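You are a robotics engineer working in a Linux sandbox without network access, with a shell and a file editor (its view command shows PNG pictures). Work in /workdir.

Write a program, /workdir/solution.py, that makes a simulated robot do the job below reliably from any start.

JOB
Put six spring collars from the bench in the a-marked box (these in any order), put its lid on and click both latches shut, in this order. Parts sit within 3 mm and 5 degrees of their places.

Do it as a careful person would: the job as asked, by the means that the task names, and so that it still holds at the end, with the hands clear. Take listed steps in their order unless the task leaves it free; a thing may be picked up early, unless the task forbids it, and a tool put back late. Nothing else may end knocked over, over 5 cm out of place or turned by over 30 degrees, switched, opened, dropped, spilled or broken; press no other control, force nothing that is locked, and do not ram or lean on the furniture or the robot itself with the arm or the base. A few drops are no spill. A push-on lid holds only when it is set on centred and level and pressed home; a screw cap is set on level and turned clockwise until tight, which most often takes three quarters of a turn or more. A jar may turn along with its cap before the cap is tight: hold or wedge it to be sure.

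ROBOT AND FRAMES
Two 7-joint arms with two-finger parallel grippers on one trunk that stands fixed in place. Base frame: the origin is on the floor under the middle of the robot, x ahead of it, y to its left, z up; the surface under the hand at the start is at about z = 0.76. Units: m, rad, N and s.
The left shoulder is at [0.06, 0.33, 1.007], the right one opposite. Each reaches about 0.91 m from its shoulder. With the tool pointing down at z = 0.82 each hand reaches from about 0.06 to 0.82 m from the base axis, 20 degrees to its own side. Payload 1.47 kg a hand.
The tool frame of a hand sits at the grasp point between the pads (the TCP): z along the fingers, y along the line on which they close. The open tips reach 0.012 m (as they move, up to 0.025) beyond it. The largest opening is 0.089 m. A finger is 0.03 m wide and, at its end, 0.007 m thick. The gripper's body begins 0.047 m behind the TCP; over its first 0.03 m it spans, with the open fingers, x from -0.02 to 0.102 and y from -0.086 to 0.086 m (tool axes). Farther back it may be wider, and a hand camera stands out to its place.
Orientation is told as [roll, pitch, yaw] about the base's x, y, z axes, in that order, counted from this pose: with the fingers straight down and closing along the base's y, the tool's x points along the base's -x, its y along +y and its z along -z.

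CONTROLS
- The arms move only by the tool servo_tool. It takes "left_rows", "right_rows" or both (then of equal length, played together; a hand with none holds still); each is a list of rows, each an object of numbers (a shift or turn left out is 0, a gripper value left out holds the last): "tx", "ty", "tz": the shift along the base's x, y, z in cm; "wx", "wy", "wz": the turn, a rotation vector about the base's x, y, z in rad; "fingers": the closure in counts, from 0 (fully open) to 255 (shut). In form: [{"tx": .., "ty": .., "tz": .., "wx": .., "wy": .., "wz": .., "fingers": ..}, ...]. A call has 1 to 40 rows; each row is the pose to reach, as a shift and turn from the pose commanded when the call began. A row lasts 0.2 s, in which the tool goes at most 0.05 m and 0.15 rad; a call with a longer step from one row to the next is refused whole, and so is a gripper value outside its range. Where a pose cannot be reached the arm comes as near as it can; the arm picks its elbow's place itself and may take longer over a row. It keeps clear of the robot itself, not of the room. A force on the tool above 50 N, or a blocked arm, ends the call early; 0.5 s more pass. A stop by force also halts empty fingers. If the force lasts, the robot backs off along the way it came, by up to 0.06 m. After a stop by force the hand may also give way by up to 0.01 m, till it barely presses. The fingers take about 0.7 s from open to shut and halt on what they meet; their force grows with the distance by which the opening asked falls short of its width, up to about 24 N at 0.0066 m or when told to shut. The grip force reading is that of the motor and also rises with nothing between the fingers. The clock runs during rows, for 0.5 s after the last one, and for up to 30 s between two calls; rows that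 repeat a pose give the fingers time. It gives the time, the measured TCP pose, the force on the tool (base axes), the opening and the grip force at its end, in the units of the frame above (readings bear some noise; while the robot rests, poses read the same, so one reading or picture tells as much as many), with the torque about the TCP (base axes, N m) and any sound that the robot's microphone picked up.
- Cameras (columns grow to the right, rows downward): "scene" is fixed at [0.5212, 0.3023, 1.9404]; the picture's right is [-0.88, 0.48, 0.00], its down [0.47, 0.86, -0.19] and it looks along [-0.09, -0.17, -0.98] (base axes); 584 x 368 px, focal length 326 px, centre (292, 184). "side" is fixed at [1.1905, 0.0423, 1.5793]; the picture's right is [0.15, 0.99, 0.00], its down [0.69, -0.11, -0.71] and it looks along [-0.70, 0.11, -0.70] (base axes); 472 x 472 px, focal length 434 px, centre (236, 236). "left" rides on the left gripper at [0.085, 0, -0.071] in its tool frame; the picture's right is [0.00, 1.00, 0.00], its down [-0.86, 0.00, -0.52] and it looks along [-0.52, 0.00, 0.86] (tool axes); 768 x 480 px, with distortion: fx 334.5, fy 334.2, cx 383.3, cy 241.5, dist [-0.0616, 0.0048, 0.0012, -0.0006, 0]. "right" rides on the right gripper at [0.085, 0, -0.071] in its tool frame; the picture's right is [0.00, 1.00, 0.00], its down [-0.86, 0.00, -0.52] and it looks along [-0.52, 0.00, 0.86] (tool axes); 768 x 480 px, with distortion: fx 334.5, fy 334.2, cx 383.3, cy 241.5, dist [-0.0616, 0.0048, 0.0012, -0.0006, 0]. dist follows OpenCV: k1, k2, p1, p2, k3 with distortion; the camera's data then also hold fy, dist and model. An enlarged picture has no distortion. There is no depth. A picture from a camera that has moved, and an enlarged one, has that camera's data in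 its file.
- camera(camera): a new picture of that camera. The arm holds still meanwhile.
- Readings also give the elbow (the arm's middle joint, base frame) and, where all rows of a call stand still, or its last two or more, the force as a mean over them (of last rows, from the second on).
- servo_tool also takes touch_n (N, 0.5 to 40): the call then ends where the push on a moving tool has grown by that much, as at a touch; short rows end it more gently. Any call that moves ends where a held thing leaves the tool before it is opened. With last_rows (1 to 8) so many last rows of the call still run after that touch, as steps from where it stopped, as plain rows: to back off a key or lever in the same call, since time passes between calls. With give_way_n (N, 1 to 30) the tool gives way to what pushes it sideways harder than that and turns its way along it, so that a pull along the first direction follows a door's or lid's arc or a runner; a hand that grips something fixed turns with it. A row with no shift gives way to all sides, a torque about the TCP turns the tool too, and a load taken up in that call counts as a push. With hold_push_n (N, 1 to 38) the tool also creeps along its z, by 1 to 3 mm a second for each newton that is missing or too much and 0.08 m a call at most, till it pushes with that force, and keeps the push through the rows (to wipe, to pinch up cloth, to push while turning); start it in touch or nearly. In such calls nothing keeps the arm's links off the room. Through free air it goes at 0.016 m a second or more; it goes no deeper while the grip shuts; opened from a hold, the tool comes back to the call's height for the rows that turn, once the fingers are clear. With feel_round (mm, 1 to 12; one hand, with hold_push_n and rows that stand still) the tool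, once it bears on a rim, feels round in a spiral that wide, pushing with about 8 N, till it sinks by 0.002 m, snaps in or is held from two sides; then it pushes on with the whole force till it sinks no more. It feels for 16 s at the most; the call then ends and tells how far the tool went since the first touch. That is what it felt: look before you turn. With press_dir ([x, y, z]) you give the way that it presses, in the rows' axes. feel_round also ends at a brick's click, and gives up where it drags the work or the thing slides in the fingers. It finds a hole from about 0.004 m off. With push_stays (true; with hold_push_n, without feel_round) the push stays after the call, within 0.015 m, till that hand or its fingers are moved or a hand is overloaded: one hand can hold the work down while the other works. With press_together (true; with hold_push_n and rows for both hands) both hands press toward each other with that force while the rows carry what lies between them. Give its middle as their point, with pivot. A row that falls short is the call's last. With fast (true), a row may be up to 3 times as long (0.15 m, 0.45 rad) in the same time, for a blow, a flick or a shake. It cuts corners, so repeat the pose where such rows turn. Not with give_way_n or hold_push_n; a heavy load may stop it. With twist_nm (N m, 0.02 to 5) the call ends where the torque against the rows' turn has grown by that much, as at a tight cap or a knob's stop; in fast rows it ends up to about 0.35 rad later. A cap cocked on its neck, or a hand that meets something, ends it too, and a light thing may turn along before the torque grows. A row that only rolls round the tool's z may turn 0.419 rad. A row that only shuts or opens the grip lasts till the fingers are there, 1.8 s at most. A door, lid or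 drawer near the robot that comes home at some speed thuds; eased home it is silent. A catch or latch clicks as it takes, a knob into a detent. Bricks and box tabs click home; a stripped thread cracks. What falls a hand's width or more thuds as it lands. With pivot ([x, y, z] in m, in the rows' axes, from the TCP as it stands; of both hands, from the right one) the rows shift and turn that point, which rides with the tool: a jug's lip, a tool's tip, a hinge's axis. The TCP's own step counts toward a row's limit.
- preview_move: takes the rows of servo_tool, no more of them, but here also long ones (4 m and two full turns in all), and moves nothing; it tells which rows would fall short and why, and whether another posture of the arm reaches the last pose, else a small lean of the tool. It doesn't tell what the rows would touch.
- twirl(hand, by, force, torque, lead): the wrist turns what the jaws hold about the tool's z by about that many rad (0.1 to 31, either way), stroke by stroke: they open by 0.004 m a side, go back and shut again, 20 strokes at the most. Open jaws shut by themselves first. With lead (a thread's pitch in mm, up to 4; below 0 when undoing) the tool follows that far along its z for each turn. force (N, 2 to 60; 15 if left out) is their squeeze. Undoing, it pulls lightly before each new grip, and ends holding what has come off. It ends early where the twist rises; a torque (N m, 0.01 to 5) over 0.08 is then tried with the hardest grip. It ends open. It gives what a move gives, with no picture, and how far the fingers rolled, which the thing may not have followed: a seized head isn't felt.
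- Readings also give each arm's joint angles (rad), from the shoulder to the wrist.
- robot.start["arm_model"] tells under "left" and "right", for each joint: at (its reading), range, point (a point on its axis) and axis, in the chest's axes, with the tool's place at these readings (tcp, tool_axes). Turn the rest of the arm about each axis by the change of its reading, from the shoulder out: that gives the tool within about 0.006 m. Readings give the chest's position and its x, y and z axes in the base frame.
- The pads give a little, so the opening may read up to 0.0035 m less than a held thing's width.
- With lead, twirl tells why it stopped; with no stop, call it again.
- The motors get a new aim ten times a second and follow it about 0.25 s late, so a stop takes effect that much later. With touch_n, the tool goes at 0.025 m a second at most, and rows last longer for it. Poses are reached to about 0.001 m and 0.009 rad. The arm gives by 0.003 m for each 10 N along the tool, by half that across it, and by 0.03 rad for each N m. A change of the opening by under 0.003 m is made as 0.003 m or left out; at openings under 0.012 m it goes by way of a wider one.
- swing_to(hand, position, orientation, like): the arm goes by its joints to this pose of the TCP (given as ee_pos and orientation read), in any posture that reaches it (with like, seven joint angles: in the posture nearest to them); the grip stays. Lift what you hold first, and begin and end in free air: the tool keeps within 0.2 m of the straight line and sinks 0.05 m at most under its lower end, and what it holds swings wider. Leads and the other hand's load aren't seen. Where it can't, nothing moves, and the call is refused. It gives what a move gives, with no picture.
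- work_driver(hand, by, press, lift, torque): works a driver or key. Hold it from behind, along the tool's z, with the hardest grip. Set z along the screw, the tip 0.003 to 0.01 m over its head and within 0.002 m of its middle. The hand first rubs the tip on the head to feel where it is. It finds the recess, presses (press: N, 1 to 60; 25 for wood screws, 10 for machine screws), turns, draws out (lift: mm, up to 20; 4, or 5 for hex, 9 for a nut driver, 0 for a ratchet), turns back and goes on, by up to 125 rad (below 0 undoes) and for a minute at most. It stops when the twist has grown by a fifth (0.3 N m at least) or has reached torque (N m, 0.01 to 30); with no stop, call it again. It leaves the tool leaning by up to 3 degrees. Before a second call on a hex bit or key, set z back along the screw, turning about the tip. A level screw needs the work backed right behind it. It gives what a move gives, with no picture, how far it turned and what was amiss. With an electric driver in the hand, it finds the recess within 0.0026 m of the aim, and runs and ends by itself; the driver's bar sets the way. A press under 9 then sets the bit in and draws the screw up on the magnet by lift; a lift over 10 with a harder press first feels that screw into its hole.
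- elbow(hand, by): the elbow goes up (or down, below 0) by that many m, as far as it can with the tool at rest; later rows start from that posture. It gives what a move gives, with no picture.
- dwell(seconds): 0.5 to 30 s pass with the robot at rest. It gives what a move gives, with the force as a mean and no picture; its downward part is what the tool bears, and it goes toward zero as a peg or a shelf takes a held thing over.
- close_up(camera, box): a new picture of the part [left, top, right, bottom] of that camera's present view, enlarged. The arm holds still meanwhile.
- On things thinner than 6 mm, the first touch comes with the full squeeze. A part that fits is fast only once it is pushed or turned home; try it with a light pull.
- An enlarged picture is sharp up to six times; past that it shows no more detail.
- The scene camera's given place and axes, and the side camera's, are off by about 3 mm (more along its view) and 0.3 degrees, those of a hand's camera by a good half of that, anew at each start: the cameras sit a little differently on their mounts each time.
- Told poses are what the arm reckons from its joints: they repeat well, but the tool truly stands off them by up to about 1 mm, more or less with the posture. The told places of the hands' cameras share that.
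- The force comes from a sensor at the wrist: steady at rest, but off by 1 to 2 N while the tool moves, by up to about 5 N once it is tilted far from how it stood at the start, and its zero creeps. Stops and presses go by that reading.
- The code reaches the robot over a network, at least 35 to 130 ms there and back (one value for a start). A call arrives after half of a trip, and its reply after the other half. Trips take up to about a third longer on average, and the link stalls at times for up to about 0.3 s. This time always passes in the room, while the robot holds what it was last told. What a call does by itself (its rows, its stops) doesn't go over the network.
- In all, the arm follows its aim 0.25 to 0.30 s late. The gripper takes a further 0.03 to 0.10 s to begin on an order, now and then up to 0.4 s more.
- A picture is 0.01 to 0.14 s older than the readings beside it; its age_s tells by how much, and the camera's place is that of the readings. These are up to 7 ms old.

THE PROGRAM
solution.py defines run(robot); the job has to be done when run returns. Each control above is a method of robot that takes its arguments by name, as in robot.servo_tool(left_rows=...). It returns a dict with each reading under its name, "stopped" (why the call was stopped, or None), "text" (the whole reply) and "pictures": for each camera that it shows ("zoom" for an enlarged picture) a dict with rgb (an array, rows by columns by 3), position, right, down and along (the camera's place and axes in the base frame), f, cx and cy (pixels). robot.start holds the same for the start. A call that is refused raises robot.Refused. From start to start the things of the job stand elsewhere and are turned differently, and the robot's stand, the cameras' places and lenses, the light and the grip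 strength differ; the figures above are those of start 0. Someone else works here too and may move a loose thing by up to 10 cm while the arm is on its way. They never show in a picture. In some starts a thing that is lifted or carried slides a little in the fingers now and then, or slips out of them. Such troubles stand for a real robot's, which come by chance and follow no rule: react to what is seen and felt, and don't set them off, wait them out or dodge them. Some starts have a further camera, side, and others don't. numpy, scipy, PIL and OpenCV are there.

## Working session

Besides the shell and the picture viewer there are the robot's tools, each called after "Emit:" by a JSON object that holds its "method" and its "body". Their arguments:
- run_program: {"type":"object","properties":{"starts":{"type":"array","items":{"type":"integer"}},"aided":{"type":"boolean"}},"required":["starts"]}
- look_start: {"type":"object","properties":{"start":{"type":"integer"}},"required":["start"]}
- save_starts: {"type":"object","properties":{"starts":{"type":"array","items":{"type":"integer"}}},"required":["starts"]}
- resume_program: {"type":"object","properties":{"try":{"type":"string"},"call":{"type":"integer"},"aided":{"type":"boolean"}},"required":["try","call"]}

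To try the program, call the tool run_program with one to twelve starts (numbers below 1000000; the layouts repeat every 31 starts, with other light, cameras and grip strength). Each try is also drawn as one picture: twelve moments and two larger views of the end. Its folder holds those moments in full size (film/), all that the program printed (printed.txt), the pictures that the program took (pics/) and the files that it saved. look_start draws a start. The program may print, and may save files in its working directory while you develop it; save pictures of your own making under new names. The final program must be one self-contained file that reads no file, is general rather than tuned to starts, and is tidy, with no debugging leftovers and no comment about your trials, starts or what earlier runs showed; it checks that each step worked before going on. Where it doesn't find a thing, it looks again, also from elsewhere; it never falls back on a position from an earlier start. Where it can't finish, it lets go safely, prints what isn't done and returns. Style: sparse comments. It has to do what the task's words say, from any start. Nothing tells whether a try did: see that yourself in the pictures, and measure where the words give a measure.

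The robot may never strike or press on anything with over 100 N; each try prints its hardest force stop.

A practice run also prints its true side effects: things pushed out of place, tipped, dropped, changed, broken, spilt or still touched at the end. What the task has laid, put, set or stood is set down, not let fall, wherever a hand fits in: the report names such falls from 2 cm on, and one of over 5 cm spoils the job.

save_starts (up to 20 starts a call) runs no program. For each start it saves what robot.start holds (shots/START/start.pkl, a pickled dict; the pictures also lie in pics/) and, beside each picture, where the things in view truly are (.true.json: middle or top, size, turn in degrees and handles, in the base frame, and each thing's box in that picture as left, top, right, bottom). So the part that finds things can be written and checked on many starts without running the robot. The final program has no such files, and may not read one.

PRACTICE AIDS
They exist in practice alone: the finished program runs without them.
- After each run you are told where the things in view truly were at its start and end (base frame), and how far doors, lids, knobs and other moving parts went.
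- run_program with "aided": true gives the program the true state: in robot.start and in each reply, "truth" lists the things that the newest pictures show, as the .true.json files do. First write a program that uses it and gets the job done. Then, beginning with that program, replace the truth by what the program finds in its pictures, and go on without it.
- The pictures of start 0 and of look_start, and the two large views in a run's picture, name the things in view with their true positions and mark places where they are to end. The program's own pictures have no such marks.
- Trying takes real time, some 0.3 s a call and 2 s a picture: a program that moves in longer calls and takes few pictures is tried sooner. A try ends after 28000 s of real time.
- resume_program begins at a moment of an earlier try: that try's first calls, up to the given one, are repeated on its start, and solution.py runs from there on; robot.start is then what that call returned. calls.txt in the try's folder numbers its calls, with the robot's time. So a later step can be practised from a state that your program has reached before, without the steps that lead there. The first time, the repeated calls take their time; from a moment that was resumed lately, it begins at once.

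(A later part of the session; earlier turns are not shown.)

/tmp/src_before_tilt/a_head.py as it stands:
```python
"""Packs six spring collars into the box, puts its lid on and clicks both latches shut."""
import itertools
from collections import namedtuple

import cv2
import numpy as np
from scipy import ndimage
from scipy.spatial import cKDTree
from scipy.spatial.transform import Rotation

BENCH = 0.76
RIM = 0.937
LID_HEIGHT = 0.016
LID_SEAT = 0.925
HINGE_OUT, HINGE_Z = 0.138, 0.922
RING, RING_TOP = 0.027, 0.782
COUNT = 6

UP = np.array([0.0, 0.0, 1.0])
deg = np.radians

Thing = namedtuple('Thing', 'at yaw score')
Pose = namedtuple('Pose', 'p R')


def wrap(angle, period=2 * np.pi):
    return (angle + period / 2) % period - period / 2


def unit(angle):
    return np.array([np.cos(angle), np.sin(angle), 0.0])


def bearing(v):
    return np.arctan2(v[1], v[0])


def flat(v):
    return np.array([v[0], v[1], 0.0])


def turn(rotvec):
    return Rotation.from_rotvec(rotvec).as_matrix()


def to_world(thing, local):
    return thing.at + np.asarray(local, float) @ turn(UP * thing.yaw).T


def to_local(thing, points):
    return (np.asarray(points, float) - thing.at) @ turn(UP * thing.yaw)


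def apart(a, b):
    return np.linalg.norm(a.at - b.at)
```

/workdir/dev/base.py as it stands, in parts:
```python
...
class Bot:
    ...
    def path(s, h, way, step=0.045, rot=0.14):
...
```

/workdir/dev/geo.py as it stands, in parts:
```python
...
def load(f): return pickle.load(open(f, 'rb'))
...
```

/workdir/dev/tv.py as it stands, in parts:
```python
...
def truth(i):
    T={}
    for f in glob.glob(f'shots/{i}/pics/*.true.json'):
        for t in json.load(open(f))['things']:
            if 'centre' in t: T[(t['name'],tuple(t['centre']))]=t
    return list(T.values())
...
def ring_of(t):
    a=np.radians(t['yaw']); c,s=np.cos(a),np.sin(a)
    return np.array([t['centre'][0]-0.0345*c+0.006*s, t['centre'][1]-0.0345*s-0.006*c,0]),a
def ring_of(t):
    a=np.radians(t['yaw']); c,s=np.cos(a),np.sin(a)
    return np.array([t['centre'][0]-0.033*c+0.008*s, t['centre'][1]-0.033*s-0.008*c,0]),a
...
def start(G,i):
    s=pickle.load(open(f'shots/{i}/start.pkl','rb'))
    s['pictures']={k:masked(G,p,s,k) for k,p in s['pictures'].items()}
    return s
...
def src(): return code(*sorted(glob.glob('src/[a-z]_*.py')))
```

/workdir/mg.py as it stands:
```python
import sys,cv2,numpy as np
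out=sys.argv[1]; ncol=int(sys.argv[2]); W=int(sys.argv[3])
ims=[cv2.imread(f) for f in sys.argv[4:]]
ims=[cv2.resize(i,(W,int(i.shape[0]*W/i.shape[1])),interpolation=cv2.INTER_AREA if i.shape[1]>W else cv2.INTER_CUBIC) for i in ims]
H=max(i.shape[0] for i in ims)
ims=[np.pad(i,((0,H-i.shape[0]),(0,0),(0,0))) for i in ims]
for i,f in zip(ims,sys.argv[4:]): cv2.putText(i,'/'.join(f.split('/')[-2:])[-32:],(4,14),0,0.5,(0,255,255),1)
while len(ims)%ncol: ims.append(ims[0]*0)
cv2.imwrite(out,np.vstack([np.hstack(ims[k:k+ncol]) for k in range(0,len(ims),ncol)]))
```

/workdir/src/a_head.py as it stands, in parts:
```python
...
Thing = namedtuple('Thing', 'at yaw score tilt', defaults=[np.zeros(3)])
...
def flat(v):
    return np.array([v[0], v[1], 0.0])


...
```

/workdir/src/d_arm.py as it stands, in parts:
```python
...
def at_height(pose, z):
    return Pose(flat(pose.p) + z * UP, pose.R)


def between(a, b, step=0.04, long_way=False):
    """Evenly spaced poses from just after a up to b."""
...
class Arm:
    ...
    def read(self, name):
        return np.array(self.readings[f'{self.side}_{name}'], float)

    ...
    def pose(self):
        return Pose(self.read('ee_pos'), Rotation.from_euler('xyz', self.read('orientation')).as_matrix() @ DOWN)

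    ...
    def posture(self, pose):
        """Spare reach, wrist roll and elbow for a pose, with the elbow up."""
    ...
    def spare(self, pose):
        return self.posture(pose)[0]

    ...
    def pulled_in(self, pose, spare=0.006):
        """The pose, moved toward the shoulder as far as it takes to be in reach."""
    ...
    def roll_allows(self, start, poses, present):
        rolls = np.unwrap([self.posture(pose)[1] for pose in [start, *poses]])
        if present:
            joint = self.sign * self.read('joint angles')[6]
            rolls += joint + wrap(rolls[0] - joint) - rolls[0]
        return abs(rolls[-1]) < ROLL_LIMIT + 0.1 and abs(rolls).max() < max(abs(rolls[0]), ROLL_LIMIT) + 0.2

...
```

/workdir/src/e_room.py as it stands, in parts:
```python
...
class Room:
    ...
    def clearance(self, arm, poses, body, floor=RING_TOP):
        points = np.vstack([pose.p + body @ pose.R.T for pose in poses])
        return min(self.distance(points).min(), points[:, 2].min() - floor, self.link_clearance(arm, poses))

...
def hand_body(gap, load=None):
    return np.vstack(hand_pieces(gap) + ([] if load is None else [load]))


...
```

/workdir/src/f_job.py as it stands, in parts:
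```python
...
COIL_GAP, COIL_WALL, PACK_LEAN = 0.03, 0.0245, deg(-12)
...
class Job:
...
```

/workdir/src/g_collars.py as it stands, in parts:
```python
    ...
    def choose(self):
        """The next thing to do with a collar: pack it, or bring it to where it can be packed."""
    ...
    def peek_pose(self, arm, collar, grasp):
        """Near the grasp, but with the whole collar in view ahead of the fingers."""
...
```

Emit:
{"method": "run_program", "body": {"starts": [16,25,30,15], "aided": true}}

```text
start 16: the program ran to its end; ended at 516 s after 278 calls; force stops 0; side effects: none; picture: runs/037_start16/film.png
truly, at the start (base frame, m): spring collar middle [0.722, -0.058, 0.771], turned -92.0 degrees; A-marked box top [0.602, 0.251, 0.763], turned -174.0 degrees; spring collar middle [0.688, -0.231, 0.771], turned 21.0 degrees; spring collar middle [0.569, -0.102, 0.771], turned -3.0 degrees; spring collar middle [0.429, -0.24, 0.771], turned -5.0 degrees; spring collar middle [0.411, -0.129, 0.771], turned -10.0 degrees; spring collar middle [0.378, -0.013, 0.771], turned -4.0 degrees; A-marked box middle [0.602, 0.251, 0.848], turned -174.0 degrees; A-marked box lid middle [0.56, 0.543, 0.768], turned -8.0 degrees; A-marked box rear latch middle [0.463, 0.236, 0.911], turned to 165.0 degrees (shut 0.0, open 165.0); grey latch tongue middle [0.453, 0.235, 0.904], turned to 0.0 degrees (shut 0.0, open 20.0); collar grip middle [0.389, -0.14, 0.775], turned to -0.0 degrees (shut 0.0, open 40.0); collar grip middle [0.357, -0.026, 0.775], turned to -0.0 degrees (shut 0.0, open 40.0); collar grip middle [0.408, -0.253, 0.775], turned to -0.0 degrees (shut 0.0, open 40.0); collar grip middle [0.549, -0.114, 0.775], turned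 to -0.0 degrees (shut 0.0, open 40.0)
truly, at the end (base frame, m): spring collar middle [0.565, 0.237, 0.774], turned 10.0 degrees; A-marked box top [0.605, 0.253, 0.763], turned -171.0 degrees; spring collar middle [0.647, 0.271, 0.774], turned -170.0 degrees; spring collar middle [0.567, 0.236, 0.795], turned 9.0 degrees; spring collar middle [0.647, 0.27, 0.795], turned -169.0 degrees; spring collar middle [0.565, 0.237, 0.816], turned 9.0 degrees; spring collar middle [0.646, 0.271, 0.816], turned -171.0 degrees; A-marked box middle [0.605, 0.253, 0.848], turned -171.0 degrees; A-marked box lid middle [0.605, 0.253, 0.933], turned 9.0 degrees; grey latch tongue middle [0.475, 0.233, 0.943], turned to -0.0 degrees (shut 0.0, open 20.0); A-marked box rear latch middle [0.467, 0.231, 0.933], turned to -0.0 degrees (shut 0.0, open 165.0)
truly, parts that move: A-marked box rear latch turns from 0 (shut) to 165 (open) degrees: 165 at the start, -0 to 165 on the way, -0 at the end; grey latch tongue turns from 0 (shut) to 20 (open) degrees: 0 at the start, 0 to 2.6 on the way, -0 at the end; collar grip turns from 0 (shut) to 40 (open) degrees: -0 at the start, -0 to -0 on the way, -0 at the end; collar grip turns from 0 (shut) to 40 (open) degrees: -0 at the start, -0 to -0 on the way, -0 at the end; collar grip turns from 0 (shut) to 40 (open) degrees: -0 at the start, -0 to -0 on the way, -0 at the end; collar grip turns from 0 (shut) to 40 (open) degrees: -0 at the start, -0 to -0 on the way, -0 at the end; collar grip turns from 0 (shut) to 40 (open) degrees: -0 at the start, -0 to 0.1 on the way, -0 at the end; A-marked box front latch turns from 0 (shut) to 165 (open) degrees: 165 at the start, -0 to 165 on the way, -0 at the end
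lid level [ 0.7563 -0.442  -1.6   ] [ 0.  -0.4  0.2] [-0.04  0.03 -0.01]
lid level pressed [ 1.1563 -0.442  -2.1   ] [-0.4 -0.3  8.3] [-0.12  0.12  0.06]
lid on box [-1.5959  0.0625 -2.2245] -0.042099933597873895 [-0.0216  0.0568  0.    ] 1.0
covered [-0.8  0.  -2.3] [-0. -0.]
flick left 1 55.0 60.0
confirm [-2.9 -1.7  0. ] 0.77
covered [ 1.8  0.7 -2.3] [-0. -0.]
confirm [-0.2  0.5  0. ] 1.0
pinch touch True 1.1 0.0
pinch left gap 0.0274 climb 2.1 True [-9.7 -0.7 18.7]
turn box 35.0 0
covered [-1.7 -0.1 -2.3] [-0.1 -0. ]
confirm [-0.3 -0.1  0. ] 1.0
pinch touch True 0.9 0.0
pinch left gap 0.0274 climb 2.1 False [-4.9  0.8 15.4]
covered [ 1.  -3.9 -2.6] [-0.1 -0.1]
flick left 0 63.0 60.0
confirm [3.3 1.9 0. ] 0.88
covered [-0.5  0.2 -2.3] [-0.1 -0. ]
confirm [1.  0.5 0. ] 0.81
pinch touch True 0.8 0.0
pinch left gap 0.0274 climb 2.6 True [ 0.1 -0.3 12. ]
covered [ 1.3 -0.1 -2.4] [-0. -0.]
confirm [-0.9  0.1  0. ] 1.0
pinch touch True 1.1 0.0
pinch left gap 0.0278 climb 2.2 False [-4.3 -0.7 14.2]
Done.

start 25: the program ran to its end; ended at 594 s after 340 calls; force stops 0; side effects: none; picture: runs/037_start25/film.png
truly, at the start (base frame, m): spring collar middle [0.383, -0.011, 0.771], turned 6.0 degrees; A-marked box top [0.549, 0.27, 0.763], turned -174.0 degrees; spring collar middle [0.566, -0.064, 0.771], turned 1.0 degrees; spring collar middle [0.676, -0.219, 0.771], turned 2.0 degrees; spring collar middle [0.431, -0.252, 0.771], turned -17.0 degrees; spring collar middle [0.698, -0.068, 0.771], turned -95.0 degrees; spring collar middle [0.402, -0.139, 0.771], turned -1.0 degrees; A-marked box middle [0.549, 0.27, 0.848], turned -174.0 degrees; A-marked box lid middle [0.588, 0.56, 0.768], turned -180.0 degrees; A-marked box rear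 latch middle [0.409, 0.256, 0.911], turned to 165.0 degrees (shut 0.0, open 165.0); grey latch tongue middle [0.399, 0.255, 0.904], turned to 0.0 degrees (shut 0.0, open 20.0); collar grip middle [0.383, -0.153, 0.775], turned to -0.0 degrees (shut 0.0, open 40.0); collar grip middle [0.365, -0.027, 0.775], turned to -0.0 degrees (shut 0.0, open 40.0); collar grip middle [0.409, -0.259, 0.775], turned to -0.0 degrees (shut 0.0, open 40.0); collar grip middle [0.547, -0.078, 0.775], turned to -0.0 degrees (shut 0.0, open 40.0); A-marked box front latch middle [0.688, 0.284, 0.911], turned to 165.0 degrees (shut 0.0, open 165.0)
truly, at the end (base frame, m): spring collar middle [0.509, 0.26, 0.774], turned 12.0 degrees; spring collar middle [0.591, 0.289, 0.774], turned -169.0 degrees; spring collar middle [0.511, 0.258, 0.795], turned 11.0 degrees; spring collar middle [0.591, 0.289, 0.795], turned -169.0 degrees; spring collar middle [0.51, 0.259, 0.815], turned 7.0 degrees; spring collar middle [0.593, 0.291, 0.815], turned -171.0 degrees; A-marked box middle [0.551, 0.273, 0.848], turned -171.0 degrees; A-marked box lid middle [0.551, 0.272, 0.933], turned -171.0 degrees; grey latch tongue middle [0.421, 0.253, 0.943], turned to -0.0 degrees (shut 0.0, open 20.0); A-marked box rear latch middle [0.414, 0.252, 0.933], turned to -0.0 degrees (shut 0.0, open 165.0); grey strap end middle [0.511, 0.266, 0.937], turned to 0.0 degrees (shut 0.0, open 33.0); A-marked box lid handle middle [0.551, 0.272, 0.937], slid to -0.0 (shut 0.0, open 0.022)
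truly, parts that move: A-marked box rear latch turns from 0 (shut) to 165 (open) degrees: 165 at the start, -0 to 165 on the way, -0 at the end; grey latch tongue turns from 0 (shut) to 20 (open) degrees: 0 at the start, 0 to 3 on the way, -0 at the end; collar grip turns from 0 (shut) to 40 (open) degrees: -0 at the start, -0 to -0 on the way, -0 at the end; collar grip turns from 0 (shut) to 40 (open) degrees: -0 at the start, -0 to -0 on the way, -0 at the end; collar grip turns from 0 (shut) to 40 (open) degrees: -0 at the start, -0 to -0 on the way, -0 at the end; collar grip turns from 0 (shut) to 40 (open) degrees: -0 at the start, -0 to -0 on the way, -0 at the end; A-marked box front latch turns from 0 (shut) to 165 (open) degrees: 165 at the start, -0 to 165 on the way, -0 at the end; grey latch tongue turns from 0 (shut) to 20 (open) degrees: 0 at the start, 0 to 0 on the way, 0 at the end
lid level [0.9327 0.4896 3.4   ] [ 1.2  0.2 -1.2] [-0.02 -0.06 -0.1 ]
lid level pressed [ 0.9327  0.4896 -2.6   ] [-0.8  0.5  9. ] [ 0.    0.14 -0.11]
lid on box [-1.1759 -0.8275 -2.287 ] 0.06798496172528645 [-0.0253  0.0359  0.    ] 1.0
covered [-1.1  0.2 -2.5] [-0.1  0.1]
flick left 1 63.0 60.0
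confirm [ 3.3 -1.1  0. ] 0.2
the box is not where it should be; trying again
covered [-0.1  0.  -2.4] [-0.1  0.1]
flick left 1 63.0 60.0
confirm [-0.4 -1.2  0. ] 0.87
covered [ 1.9  0.1 -2.3] [-0.1  0.1]
confirm [-2.2 -0.4  0. ] 1.0
pinch touch True 0.6 0.0
pinch left gap 0.0272 climb 1.6 True [-8.8  1.  18.1]
turn box 26.0 0
covered [-0.9 -0.5 -2.4] [-0.1  0.1]
confirm [-2.3 -0.5  0. ] 1.0
pinch touch True 0.6 0.0
pinch left gap 0.0272 climb 1.9 False [-6.1  1.7 15.5]
covered [ 0.8 -5.8 -2.6] [-0.1  0.1]
no hand gets at the latch; trying again
turn box 26.0 0
covered [-0.   0.1 -2.4] [-0.2  0.1]
confirm [-2.6 -0.2  0. ] 1.0
pinch touch True 0.5 0.0
pinch left gap 0.0272 climb 2.1 False [-4.8  0.2 15.7]
covered [ 1.  -6.2 -2.6] [-0.1  0.1]
no hand gets at the latch; trying again
turn box 26.0 0
covered [ 0.   0.1 -2.4] [-0.1  0.1]
confirm [-2.7  0.   0. ] 1.0
pinch touch True 0.7 0.0
pinch left gap 0.0272 climb 1.6 False [-4.1  1.4 14.5]
covered [ 1.4 -6.3 -2.7] [-0.1  0.1]
flick left 0 63.0 60.0
confirm [-1.3  0.4  0. ] 0.83
covered [-0.7  0.  -2.4] [-0.1  0.1]
confirm [ 0.  -0.8  0. ] 0.92
pinch touch True 0.8 0.0
pinch left gap 0.0272 climb 2.3 True [-0.3  1.1 13.1]
covered [ 1.6 -0.5 -2.4] [-0.1  0.1]
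confirm [-2.1 -0.4  0. ] 1.0
pinch touch True 0.7 0.0
pinch left gap 0.0279 climb 1.5 False [-7.6  0.2 16.7]
Done.

start 30: the program ran to its end; ended at 22 s after 13 calls; force stops 0; side effects: none; picture: runs/037_start30/film.png
truly, at the start (base frame, m): spring collar middle [0.395, -0.334, 0.771], turned -21.0 degrees; A-marked box top [0.547, 0.058, 0.763], turned 179.0 degrees; spring collar middle [0.41, -0.204, 0.771], turned -12.0 degrees; spring collar middle [0.567, -0.186, 0.771], turned 2.0 degrees; spring collar middle [0.41, -0.11, 0.771], turned 0.0 degrees; spring collar middle [0.68, -0.333, 0.771], turned -13.0 degrees; spring collar middle [0.704, -0.139, 0.771], turned -80.0 degrees; A-marked box middle [0.547, 0.058, 0.848], turned 179.0 degrees; A-marked box lid middle [0.609, 0.408, 0.768], turned 0.0 degrees; A-marked box rear latch middle [0.406, 0.06, 0.911], turned to 165.0 degrees (shut 0.0, open 165.0); grey latch tongue middle [0.397, 0.061, 0.904], turned to 0.0 degrees (shut 0.0, open 20.0); A-marked box front latch middle [0.688, 0.055, 0.911], turned to 165.0 degrees (shut 0.0, open 165.0); collar grip middle [0.388, -0.213, 0.775], turned to -0.0 degrees (shut 0.0, open 40.0); collar grip middle [0.39, -0.124, 0.775], turned to -0.0 degrees (shut 0.0, open 40.0); grey latch tongue middle [0.697, 0.054, 0.904], turned to 0.0 degrees (shut 0.0, open 20.0); collar grip middle [0.372, -0.34, 0.775], turned to -0.0 degrees (shut 0.0, open 40.0)
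truly, at the end (base frame, m): spring collar middle [0.395, -0.334, 0.771], turned -21.0 degrees; A-marked box top [0.547, 0.058, 0.763], turned 179.0 degrees; spring collar middle [0.41, -0.204, 0.771], turned -12.0 degrees; spring collar middle [0.567, -0.186, 0.771], turned 2.0 degrees; spring collar middle [0.41, -0.11, 0.771], turned 0.0 degrees; spring collar middle [0.68, -0.333, 0.771], turned -13.0 degrees; spring collar middle [0.704, -0.139, 0.771], turned -80.0 degrees; A-marked box middle [0.547, 0.058, 0.848], turned 179.0 degrees; A-marked box lid middle [0.609, 0.408, 0.768], turned 0.0 degrees; red gym shorts middle [0.452, 0.716, 0.79], its own corners (two of the hem, then the upper outer ends) [[0.408, 0.604, 0.785], [0.381, 0.718, 0.761], [0.528, 0.752, 0.762], [0.428, 0.582, 0.767]], the middle of its top edge [0.575, 0.682, 0.776], 19% lying open; collar grip middle [0.372, -0.34, 0.775], turned to -0.0 degrees (shut 0.0, open 40.0)
truly, parts that move: A-marked box rear latch turns from 0 (shut) to 165 (open) degrees: 165 at the start, 165 to 165 on the way, 165 at the end; grey latch tongue turns from 0 (shut) to 20 (open) degrees: 0 at the start, 0 to 0 on the way, 0 at the end; A-marked box front latch turns from 0 (shut) to 165 (open) degrees: 165 at the start, 165 to 165 on the way, 165 at the end; collar grip turns from 0 (shut) to 40 (open) degrees: -0 at the start, -0 to -0 on the way, -0 at the end; collar grip turns from 0 (shut) to 40 (open) degrees: -0 at the start, -0 to -0 on the way, -0 at the end; grey latch tongue turns from 0 (shut) to 20 (open) degrees: 0 at the start, 0 to 0 on the way, 0 at the end; collar grip turns from 0 (shut) to 40 (open) degrees: -0 at the start, -0 to -0 on the way, -0 at the end; collar grip turns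 from 0 (shut) to 40 (open) degrees: -0 at the start, -0 to -0 on the way, -0 at the end
no clear way for the left hand; trying again
no clear way for the left hand; trying again
no clear way for the left hand; trying again
no clear way for the left hand; trying again
Not done: 6 of the collars are not in the box; the lid is not on; 2 of the latches did not click shut.

start 15: the program ran to its end; ended at 465 s after 257 calls; force stops 0; side effects: none; picture: runs/037_start15/film.png
truly, at the start (base frame, m): spring collar middle [0.443, -0.286, 0.771], turned 25.0 degrees; A-marked box top [0.531, 0.208, 0.763], turned 163.0 degrees; spring collar middle [0.41, -0.06, 0.771], turned 0.0 degrees; spring collar middle [0.726, -0.091, 0.771], turned -78.0 degrees; spring collar middle [0.57, -0.15, 0.771], turned 0.0 degrees; spring collar middle [0.678, -0.276, 0.771], turned -14.0 degrees; spring collar middle [0.41, -0.154, 0.771], turned -12.0 degrees; A-marked box middle [0.531, 0.208, 0.848], turned 163.0 degrees; A-marked box lid middle [0.516, 0.517, 0.768], turned 3.0 degrees; A-marked box rear latch middle [0.396, 0.249, 0.911], turned to 165.0 degrees (shut 0.0, open 165.0); grey latch tongue middle [0.387, 0.252, 0.904], turned to 0.0 degrees (shut 0.0, open 20.0); collar grip middle [0.388, -0.164, 0.775], turned to -0.0 degrees (shut 0.0, open 40.0); collar grip middle [0.39, -0.074, 0.775], turned to -0.0 degrees (shut 0.0, open 40.0); collar grip middle [0.55, -0.164, 0.775], turned to -0.0 degrees (shut 0.0, open 40.0); collar grip middle [0.431, -0.307, 0.775], turned to -0.0 degrees (shut 0.0, open 40.0); A-marked box front latch middle [0.665, 0.167, 0.911], turned to 165.0 degrees (shut 0.0, open 165.0)
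truly, at the end (base frame, m): spring collar middle [0.577, 0.206, 0.774], turned 166.0 degrees; spring collar middle [0.487, 0.21, 0.774], turned -16.0 degrees; spring collar middle [0.573, 0.204, 0.795], turned 167.0 degrees; spring collar middle [0.487, 0.208, 0.795], turned -14.0 degrees; spring collar middle [0.575, 0.205, 0.816], turned 166.0 degrees; spring collar middle [0.483, 0.21, 0.815], turned -15.0 degrees; A-marked box middle [0.531, 0.208, 0.848], turned 163.0 degrees; A-marked box lid middle [0.531, 0.208, 0.933], turned -17.0 degrees; grey latch tongue middle [0.405, 0.246, 0.943], turned to -0.0 degrees (shut 0.0, open 20.0); A-marked box rear latch middle [0.398, 0.248, 0.933], turned to -0.0 degrees (shut 0.0, open 165.0); red gym shorts middle [0.452, 0.766, 0.79], its own corners (two of the hem, then the upper outer ends) [[0.408, 0.653, 0.785], [0.381, 0.768, 0.761], [0.528, 0.802, 0.762], [0.428, 0.632, 0.767]], the middle of its top edge [0.575, 0.731, 0.776], 19% lying open; grey strap end middle [0.492, 0.219, 0.937], turned to 0.0 degrees (shut 0.0, open 33.0)
truly, parts that move: A-marked box rear latch turns from 0 (shut) to 165 (open) degrees: 165 at the start, -0 to 165 on the way, -0 at the end; grey latch tongue turns from 0 (shut) to 20 (open) degrees: 0 at the start, 0 to 2.7 on the way, -0 at the end; collar grip turns from 0 (shut) to 40 (open) degrees: -0 at the start, -0 to -0 on the way, -0 at the end; collar grip turns from 0 (shut) to 40 (open) degrees: -0 at the start, -0 to -0 on the way, -0 at the end; collar grip turns from 0 (shut) to 40 (open) degrees: -0 at the start, -0 to -0 on the way, -0 at the end; collar grip turns from 0 (shut) to 40 (open) degrees: -0 at the start, -0 to -0 on the way, -0 at the end; A-marked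 box front latch turns from 0 (shut) to 165 (open) degrees: 165 at the start, -0 to 165 on the way, -0 at the end; grey latch tongue turns from 0 (shut) to 20 (open) degrees: 0 at the start, 0 to 0 on the way, 0 at the end
lid level [ 0.6053 -0.3689 11.5   ] [ 1. -1. -1.] [ 0.09 -0.08  0.  ]
lid level pressed [ 0.8053 -0.2689 -2.1   ] [-0.3  0.2  8.3] [ 0.04  0.17 -0.07]
lid on box [ 0.9634  0.8292 -3.3509] -0.1138046517389063 [-0.0979  0.1374  0.    ] 1.0
covered [ 0.9  0.8 -3.3] [0.1 0.1]
flick right 0 45.0 60.0
confirm [ 1.4 -1.3  0. ] 0.85
covered [-1.8  0.6 -3.3] [-0.1  0.1]
confirm [ 1.  -0.9  0. ] 1.0
pinch touch True 0.5 0.0
pinch right gap 0.0264 climb 2.7 True [-2.9 -1.7 12.1]
covered [ 2.2 -0.7 -3.3] [-0.   0.1]
flick right 1 -63.0 60.0
confirm [ 5.8 -0.4  0. ] 0.53
covered [ 0.1  0.1 -3.9] [0.1 0. ]
confirm [-1.8 -1.9  0. ] 0.84
pinch touch True 1.0 0.0
pinch left gap 0.0264 climb 3.5 True [ 0.5 -0.5 13.7]
Done.
```

```bash
cd /workdir; cut -c1-330 runs/037_start30/log.txt | head -20; grep -n 'PREVIEW\|truth.*BOX' runs/037_start25/log.txt | cut -c1-260 | tail -32
```

```text
start [('C', 0.395, -0.334, 0.771, -21.0, 0), ('C', 0.41, -0.204, 0.771, -12.0, 0), ('C', 0.567, -0.186, 0.771, 2.0, 0), ('C', 0.41, -0.11, 0.771, 0.0, 0), ('C', 0.68, -0.333, 0.771, -13.0, 0), ('C', 0.704, -0.139, 0.771, -80.0, 0), ('BOX', 0.547, 0.058, 0.848, 179.0, 0), ('LID', 0.609, 0.408, 0.768, 0.0, 0), ('rear', 165.0), ('
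2 11.2 go<park<use<survey r 16 [0.3, -0.5605, 1.1497] F [-0.1, 0.1, 0.1] gap 0.0887 q 0.4 -0.7 -0.7 1.9 -0.4 1.8 -1.5 ez 1.25   
4 13.6 go<look_down<measure<measure_box<survey l 7 [0.572, 0.0757, 1.0419] F [-0.3, 0.0, 0.1] gap 0.0887 q 0.4 0.8 -0.2 0.7 0.6 2.0 -2.3 ez 1.18   
5 13.6 picture<look_down<measure<measure_box<survey left
 ## no clear way for the left hand; trying again
6 13.6 fixed_pictures<search_collars scene
7 13.6 fixed_pictures<search_collars side
 ## no clear way for the left hand; trying again
8 13.6 fixed_pictures<search_collars scene
9 13.6 fixed_pictures<search_collars side
 ## no clear way for the left hand; trying again
10 13.6 fixed_pictures<search_collars scene
11 13.6 fixed_pictures<search_collars side
 ## no clear way for the left hand; trying again
13 22.3 go<park<<lambda><clear_hands l 16 [0.2994, 0.5605, 1.1497] F [0.2, 0.1, 0.1] gap 0.0887 q 0.1 -0.6 -0.6 1.9 -0.3 1.7 -1.6 ez 1.27   
 ## Not done: 6 of the collars are not in the box; the lid is not on; 2 of the latches did not click shut.
132:      truth ('BOX', 0.549, 0.27, 0.848, -174.0, 0) ('LID', 0.588, 0.56, 0.768, -180.0, 0)
271:      truth ('C', 0.518, 0.241, 0.774, 30.0, 0) ('C', 0.585, 0.293, 0.774, -151.0, 0) ('C', 0.52, 0.239, 0.795, 30.0, 1) ('C', 0.586, 0.293, 0.795, -151.0, 1) ('C', 0.519, 0.24, 0.815, 26.0, 1) ('C', 0.588, 0.296, 0.816, -152.0, 1) ('BOX', 0.553, 0.266, 0.
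386:      truth ('C', 0.509, 0.26, 0.774, 12.0, 0) ('C', 0.591, 0.289, 0.774, -169.0, 0) ('C', 0.511, 0.258, 0.795, 12.0, 1) ('C', 0.591, 0.289, 0.795, -169.0, 1) ('C', 0.51, 0.259, 0.815, 7.0, 1) ('C', 0.593, 0.291, 0.815, -171.0, 1) ('BOX', 0.551, 0.273, 0.8
```

View /workdir/runs/037_start30/film.png

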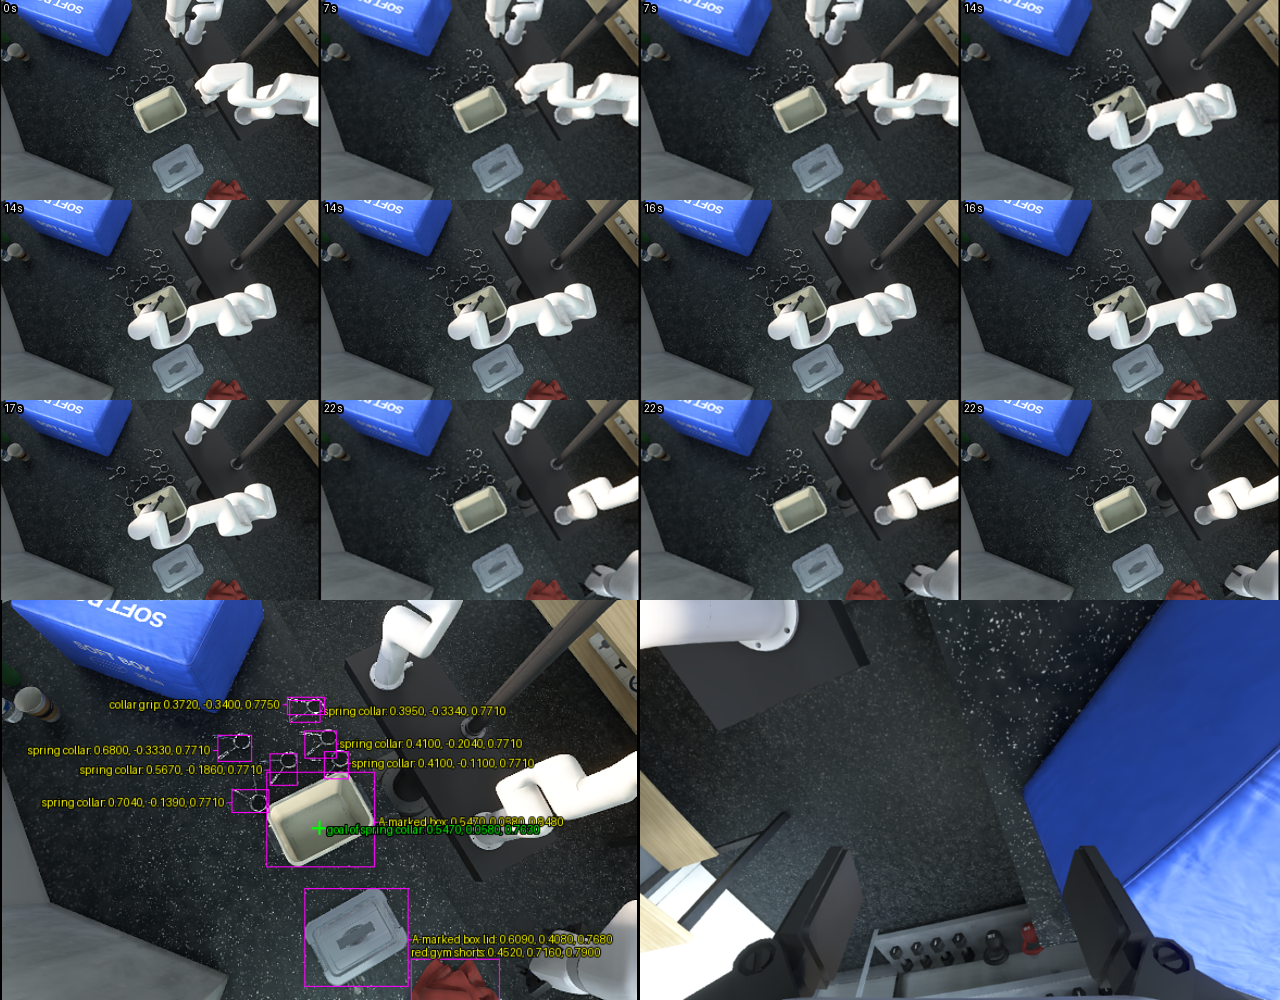

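```bash
cd /workdir; cat dev/tv.py; cat dev/t_plan.py | head -60
```

```text
import pickle, json, glob, sys, os, time
sys.path.insert(0,'dev')
def code(*parts):
    g={}
    exec(compile(''.join(open(f).read() for f in parts),'src','exec'),g); return g
def truth(i):
    T={}
    for f in glob.glob(f'shots/{i}/pics/*.true.json'):
        for t in json.load(open(f))['things']:
            if 'centre' in t: T[(t['name'],tuple(t['centre']))]=t
    return list(T.values())
import numpy as np
def ring_of(t):
    a=np.radians(t['yaw']); c,s=np.cos(a),np.sin(a)
    return np.array([t['centre'][0]-0.0345*c+0.006*s, t['centre'][1]-0.0345*s-0.006*c,0]),a
def ring_of(t):
    a=np.radians(t['yaw']); c,s=np.cos(a),np.sin(a)
    return np.array([t['centre'][0]-0.033*c+0.008*s, t['centre'][1]-0.033*s-0.008*c,0]),a
ALL=['src/a_head.py','src/b_vision.py','src/c_outline.py','src/d_arm.py']
def masked(G,pic,state,cam):
    if cam not in('left','right'): return pic
    a=G['Arm'].__new__(G['Arm']); a.readings=state; a.side=cam
    return a.with_fingers(pic)
def start(G,i):
    s=pickle.load(open(f'shots/{i}/start.pkl','rb'))
    s['pictures']={k:masked(G,p,s,k) for k,p in s['pictures'].items()}
    return s
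def shot(G,f):
    import cv2
    d=pickle.load(open(f,'rb')); pic=dict(d['pic']); pic['rgb']=cv2.imread(f[:-3]+'png')[:,:,::-1].copy()
    return masked(G,pic,d['state'],d['cam']),d
def src(): return code(*sorted(glob.glob('src/[a-z]_*.py')))
from tv import *
G=code(*sorted(glob.glob('src/[a-z]_*.py'))); globals().update(G)
class Fake: pass
for i in map(int,sys.argv[1:]) if sys.argv[1:] else range(31):
    r=Fake(); r.start=pickle.load(open(f'shots/{i}/start.pkl','rb')); j=Job(r); T=truth(i)
    b=[t for t in T if t['name']=='A-marked box'][0]
    j.room.box=Thing(flat(b['centre']),np.radians(b['yaw']),1)
    j.room.collars=[Thing(*ring_of(t),1) for t in T if t['name']=='spring collar']; j.places=[c.at for c in j.room.collars]
    j.working=j.left; out=[]; t0=time.time(); worst=0
    try:
      while j.wanted() and len(out)<20:
        t1=time.time(); act,arm,c,g,w=j.choose(); worst=max(worst,time.time()-t1); j.working=arm; j.room.collars=j.others(c)
        if act==j.pack: j.stacks[w]+=1; out.append(f'{arm.side[0].upper()}{w}'+('' if g.twist==0 else '*'))
        else: j.room.collars.append(w); out.append(f'{arm.side[0]}{np.degrees(g.lean):.0f}')
    except Hitch as h: out.append('FAIL '+str([c.at.round(2) for c in j.room.collars]))
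    print(i,' '.join(out),'t %.1f worst %.1f'%(time.time()-t0,worst),flush=True)
```

```bash
cd /workdir; cat > /tmp/t1.py <<'EOF'
import sys; sys.path.insert(0,'dev')
from tv import *
G=src(); globals().update(G)
class Fake: pass
i=30
r=Fake(); r.start=pickle.load(open(f'shots/{i}/start.pkl','rb')); j=Job(r); T=truth(i)
b=[t for t in T if t['name']=='A-marked box'][0]
j.room.box=Thing(flat(b['centre']),np.radians(b['yaw']),1)
j.room.collars=[Thing(*ring_of(t),1) for t in T if t['name']=='spring collar']; j.places=[c.at for c in j.room.collars]
j.working=j.left
d=pickle.load(open('runs/037_start30/v005.pkl','rb')); j.left.readings.update(d['state'])
act,arm,c,g,w=j.choose(); print(act.__name__,arm.side,c,g)
goal=j.peek_pose(arm,c,g); body=hand_body(arm.gap); start=arm.pose
print(goal.p, arm.posture(goal)[:2], arm.posture(start)[:2], arm.read('joint angles'))
R=j.room
print([R.clearance(arm,[p],body) for p in (start,goal)], R.clearance(arm,[goal],hand_body(COIL_GAP)))
for z in (None,0.94,1.05,1.12):
  for lw in (False,True):
    a,b=(pose if z is None else at_height(pose,max(z,pose.p[2])) for pose in (start,goal))
    poses=between(a,b,long_way=lw)+between(b,goal)
    poses=[arm.pulled_in(pose,min(0.006,arm.spare(goal))) for pose in poses]
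    print(z,lw,arm.roll_allows(start,poses,True),R.clearance(arm,poses,body), [round(R.clearance(arm,[p],body),3) for p in poses[-8:]])
EOF
python /tmp/t1.py
```

```text
pack left Thing(at=array([ 0.377, -0.118,  0.   ]), yaw=np.float64(0.0), score=1, tilt=array([0., 0., 0.])) Grasp(twist=np.float64(-0.19198621771937624), lean=np.float64(-0.20943951023931956), side=-1)
[ 0.38398736 -0.09439965  0.83908329] (np.float64(0.14279595557636904), np.float64(0.5969345358621942)) (np.float64(0.009843966769883084), np.float64(-2.2281765771169)) [ 0.367  0.777 -0.216  0.742  0.555  2.016 -2.283]
[np.float64(0.0867552806028149), np.float64(-0.004390499297982065)] 0.013545044725571078
None False True -0.037671183890531854 [np.float64(-0.035), np.float64(-0.031), np.float64(-0.028), np.float64(-0.028), np.float64(-0.026), np.float64(-0.026), np.float64(-0.004), np.float64(-0.004)]
None True False -0.029648166952768173 [np.float64(-0.019), np.float64(-0.024), np.float64(-0.019), np.float64(-0.015), np.float64(-0.011), np.float64(-0.009), np.float64(-0.004), np.float64(-0.004)]
0.94 False True -0.007851123983991824 [np.float64(0.001), np.float64(-0.003), np.float64(-0.004), np.float64(0.001), np.float64(0.012), np.float64(0.007), np.float64(-0.008), np.float64(-0.004)]
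0.94 True False -0.007851123983991824 [np.float64(0.006), np.float64(0.007), np.float64(0.008), np.float64(0.008), np.float64(0.012), np.float64(0.007), np.float64(-0.008), np.float64(-0.004)]
1.05 False True -0.007851123983991824 [np.float64(0.096), np.float64(0.098), np.float64(0.063), np.float64(0.028), np.float64(0.014), np.float64(0.01), np.float64(-0.008), np.float64(-0.004)]
1.05 True False -0.007851123983991824 [np.float64(0.099), np.float64(0.098), np.float64(0.063), np.float64(0.028), np.float64(0.014), np.float64(0.01), np.float64(-0.008), np.float64(-0.004)]
1.12 False True -0.007851123983991824 [np.float64(0.133), np.float64(0.098), np.float64(0.063), np.float64(0.028), np.float64(0.013), np.float64(0.01), np.float64(-0.008), np.float64(-0.004)]
1.12 True False -0.007851123983991824 [np.float64(0.133), np.float64(0.098), np.float64(0.063), np.float64(0.028), np.float64(0.013), np.float64(0.01), np.float64(-0.008), np.float64(-0.004)]
```

```bash
cd /workdir; grep -n 'confirm_covered' runs/037_start25/log.txt | head -3 | cut -c1-150; n=$(grep 'confirm_covered' runs/037_start25/log.txt | head -1 | cut -d' ' -f1); m=$(grep 'confirm_covered' runs/037_start25/log.txt | sed -n 2p | cut -d' ' -f1); python mg.py /tmp/m.png 2 640 runs/037_start25/v$n.png runs/037_start25/v$m.png; grep -B12 -A3 "^$n " runs/037_start25/log.txt | cut -c1-220 | grep -v look_down
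```

```text
207:184 333.1 picture<confirm_covered_box<flick<shut_latch<<lambda><shut_latches left
219:195 350.3 picture<confirm_covered_box<flick<shut_latch<<lambda><shut_latches left
238:211 375.8 picture<confirm_covered_box<pinch<shut_latch<<lambda><shut_latches left
 ## lid on box ##   ## [-1.1759 -0.8275 -2.287 ] ##   ## 0.06798496172528645 ##   ## [-0.0253  0.0359  0.    ] ##   ## 1.0
 ## covered ##   ## [-1.1  0.2 -2.5] ##   ## [-0.1  0.1]
 ## flick ##   ## left ##   ## 1 ##   ## 63.0 ##   ## 60.0
182 331.1 flick<shut_latch<<lambda><shut_latches l 21 [0.3906, 0.1732, 1.0076] F [0.2, -0.1, -0.5] gap 0.0 q 0.1 -0.2 0.8 2.2 -0.6 1.4 1.7 ez 1.30   
183 333.1 flick<shut_latch<<lambda><shut_latches l 7 [0.3598, 0.1475, 0.9757] F [-0.1, 0.0, -0.4] gap 0.0 q 0.1 0.1 1.0 2.2 -0.8 1.8 2.5 ez 1.30   
184 333.1 picture<confirm_covered_box<flick<shut_latch<<lambda><shut_latches left
 ## confirm ##   ## [ 3.3 -1.1  0. ] ##   ## 0.2
 ## the box is not where it should be; trying again
```

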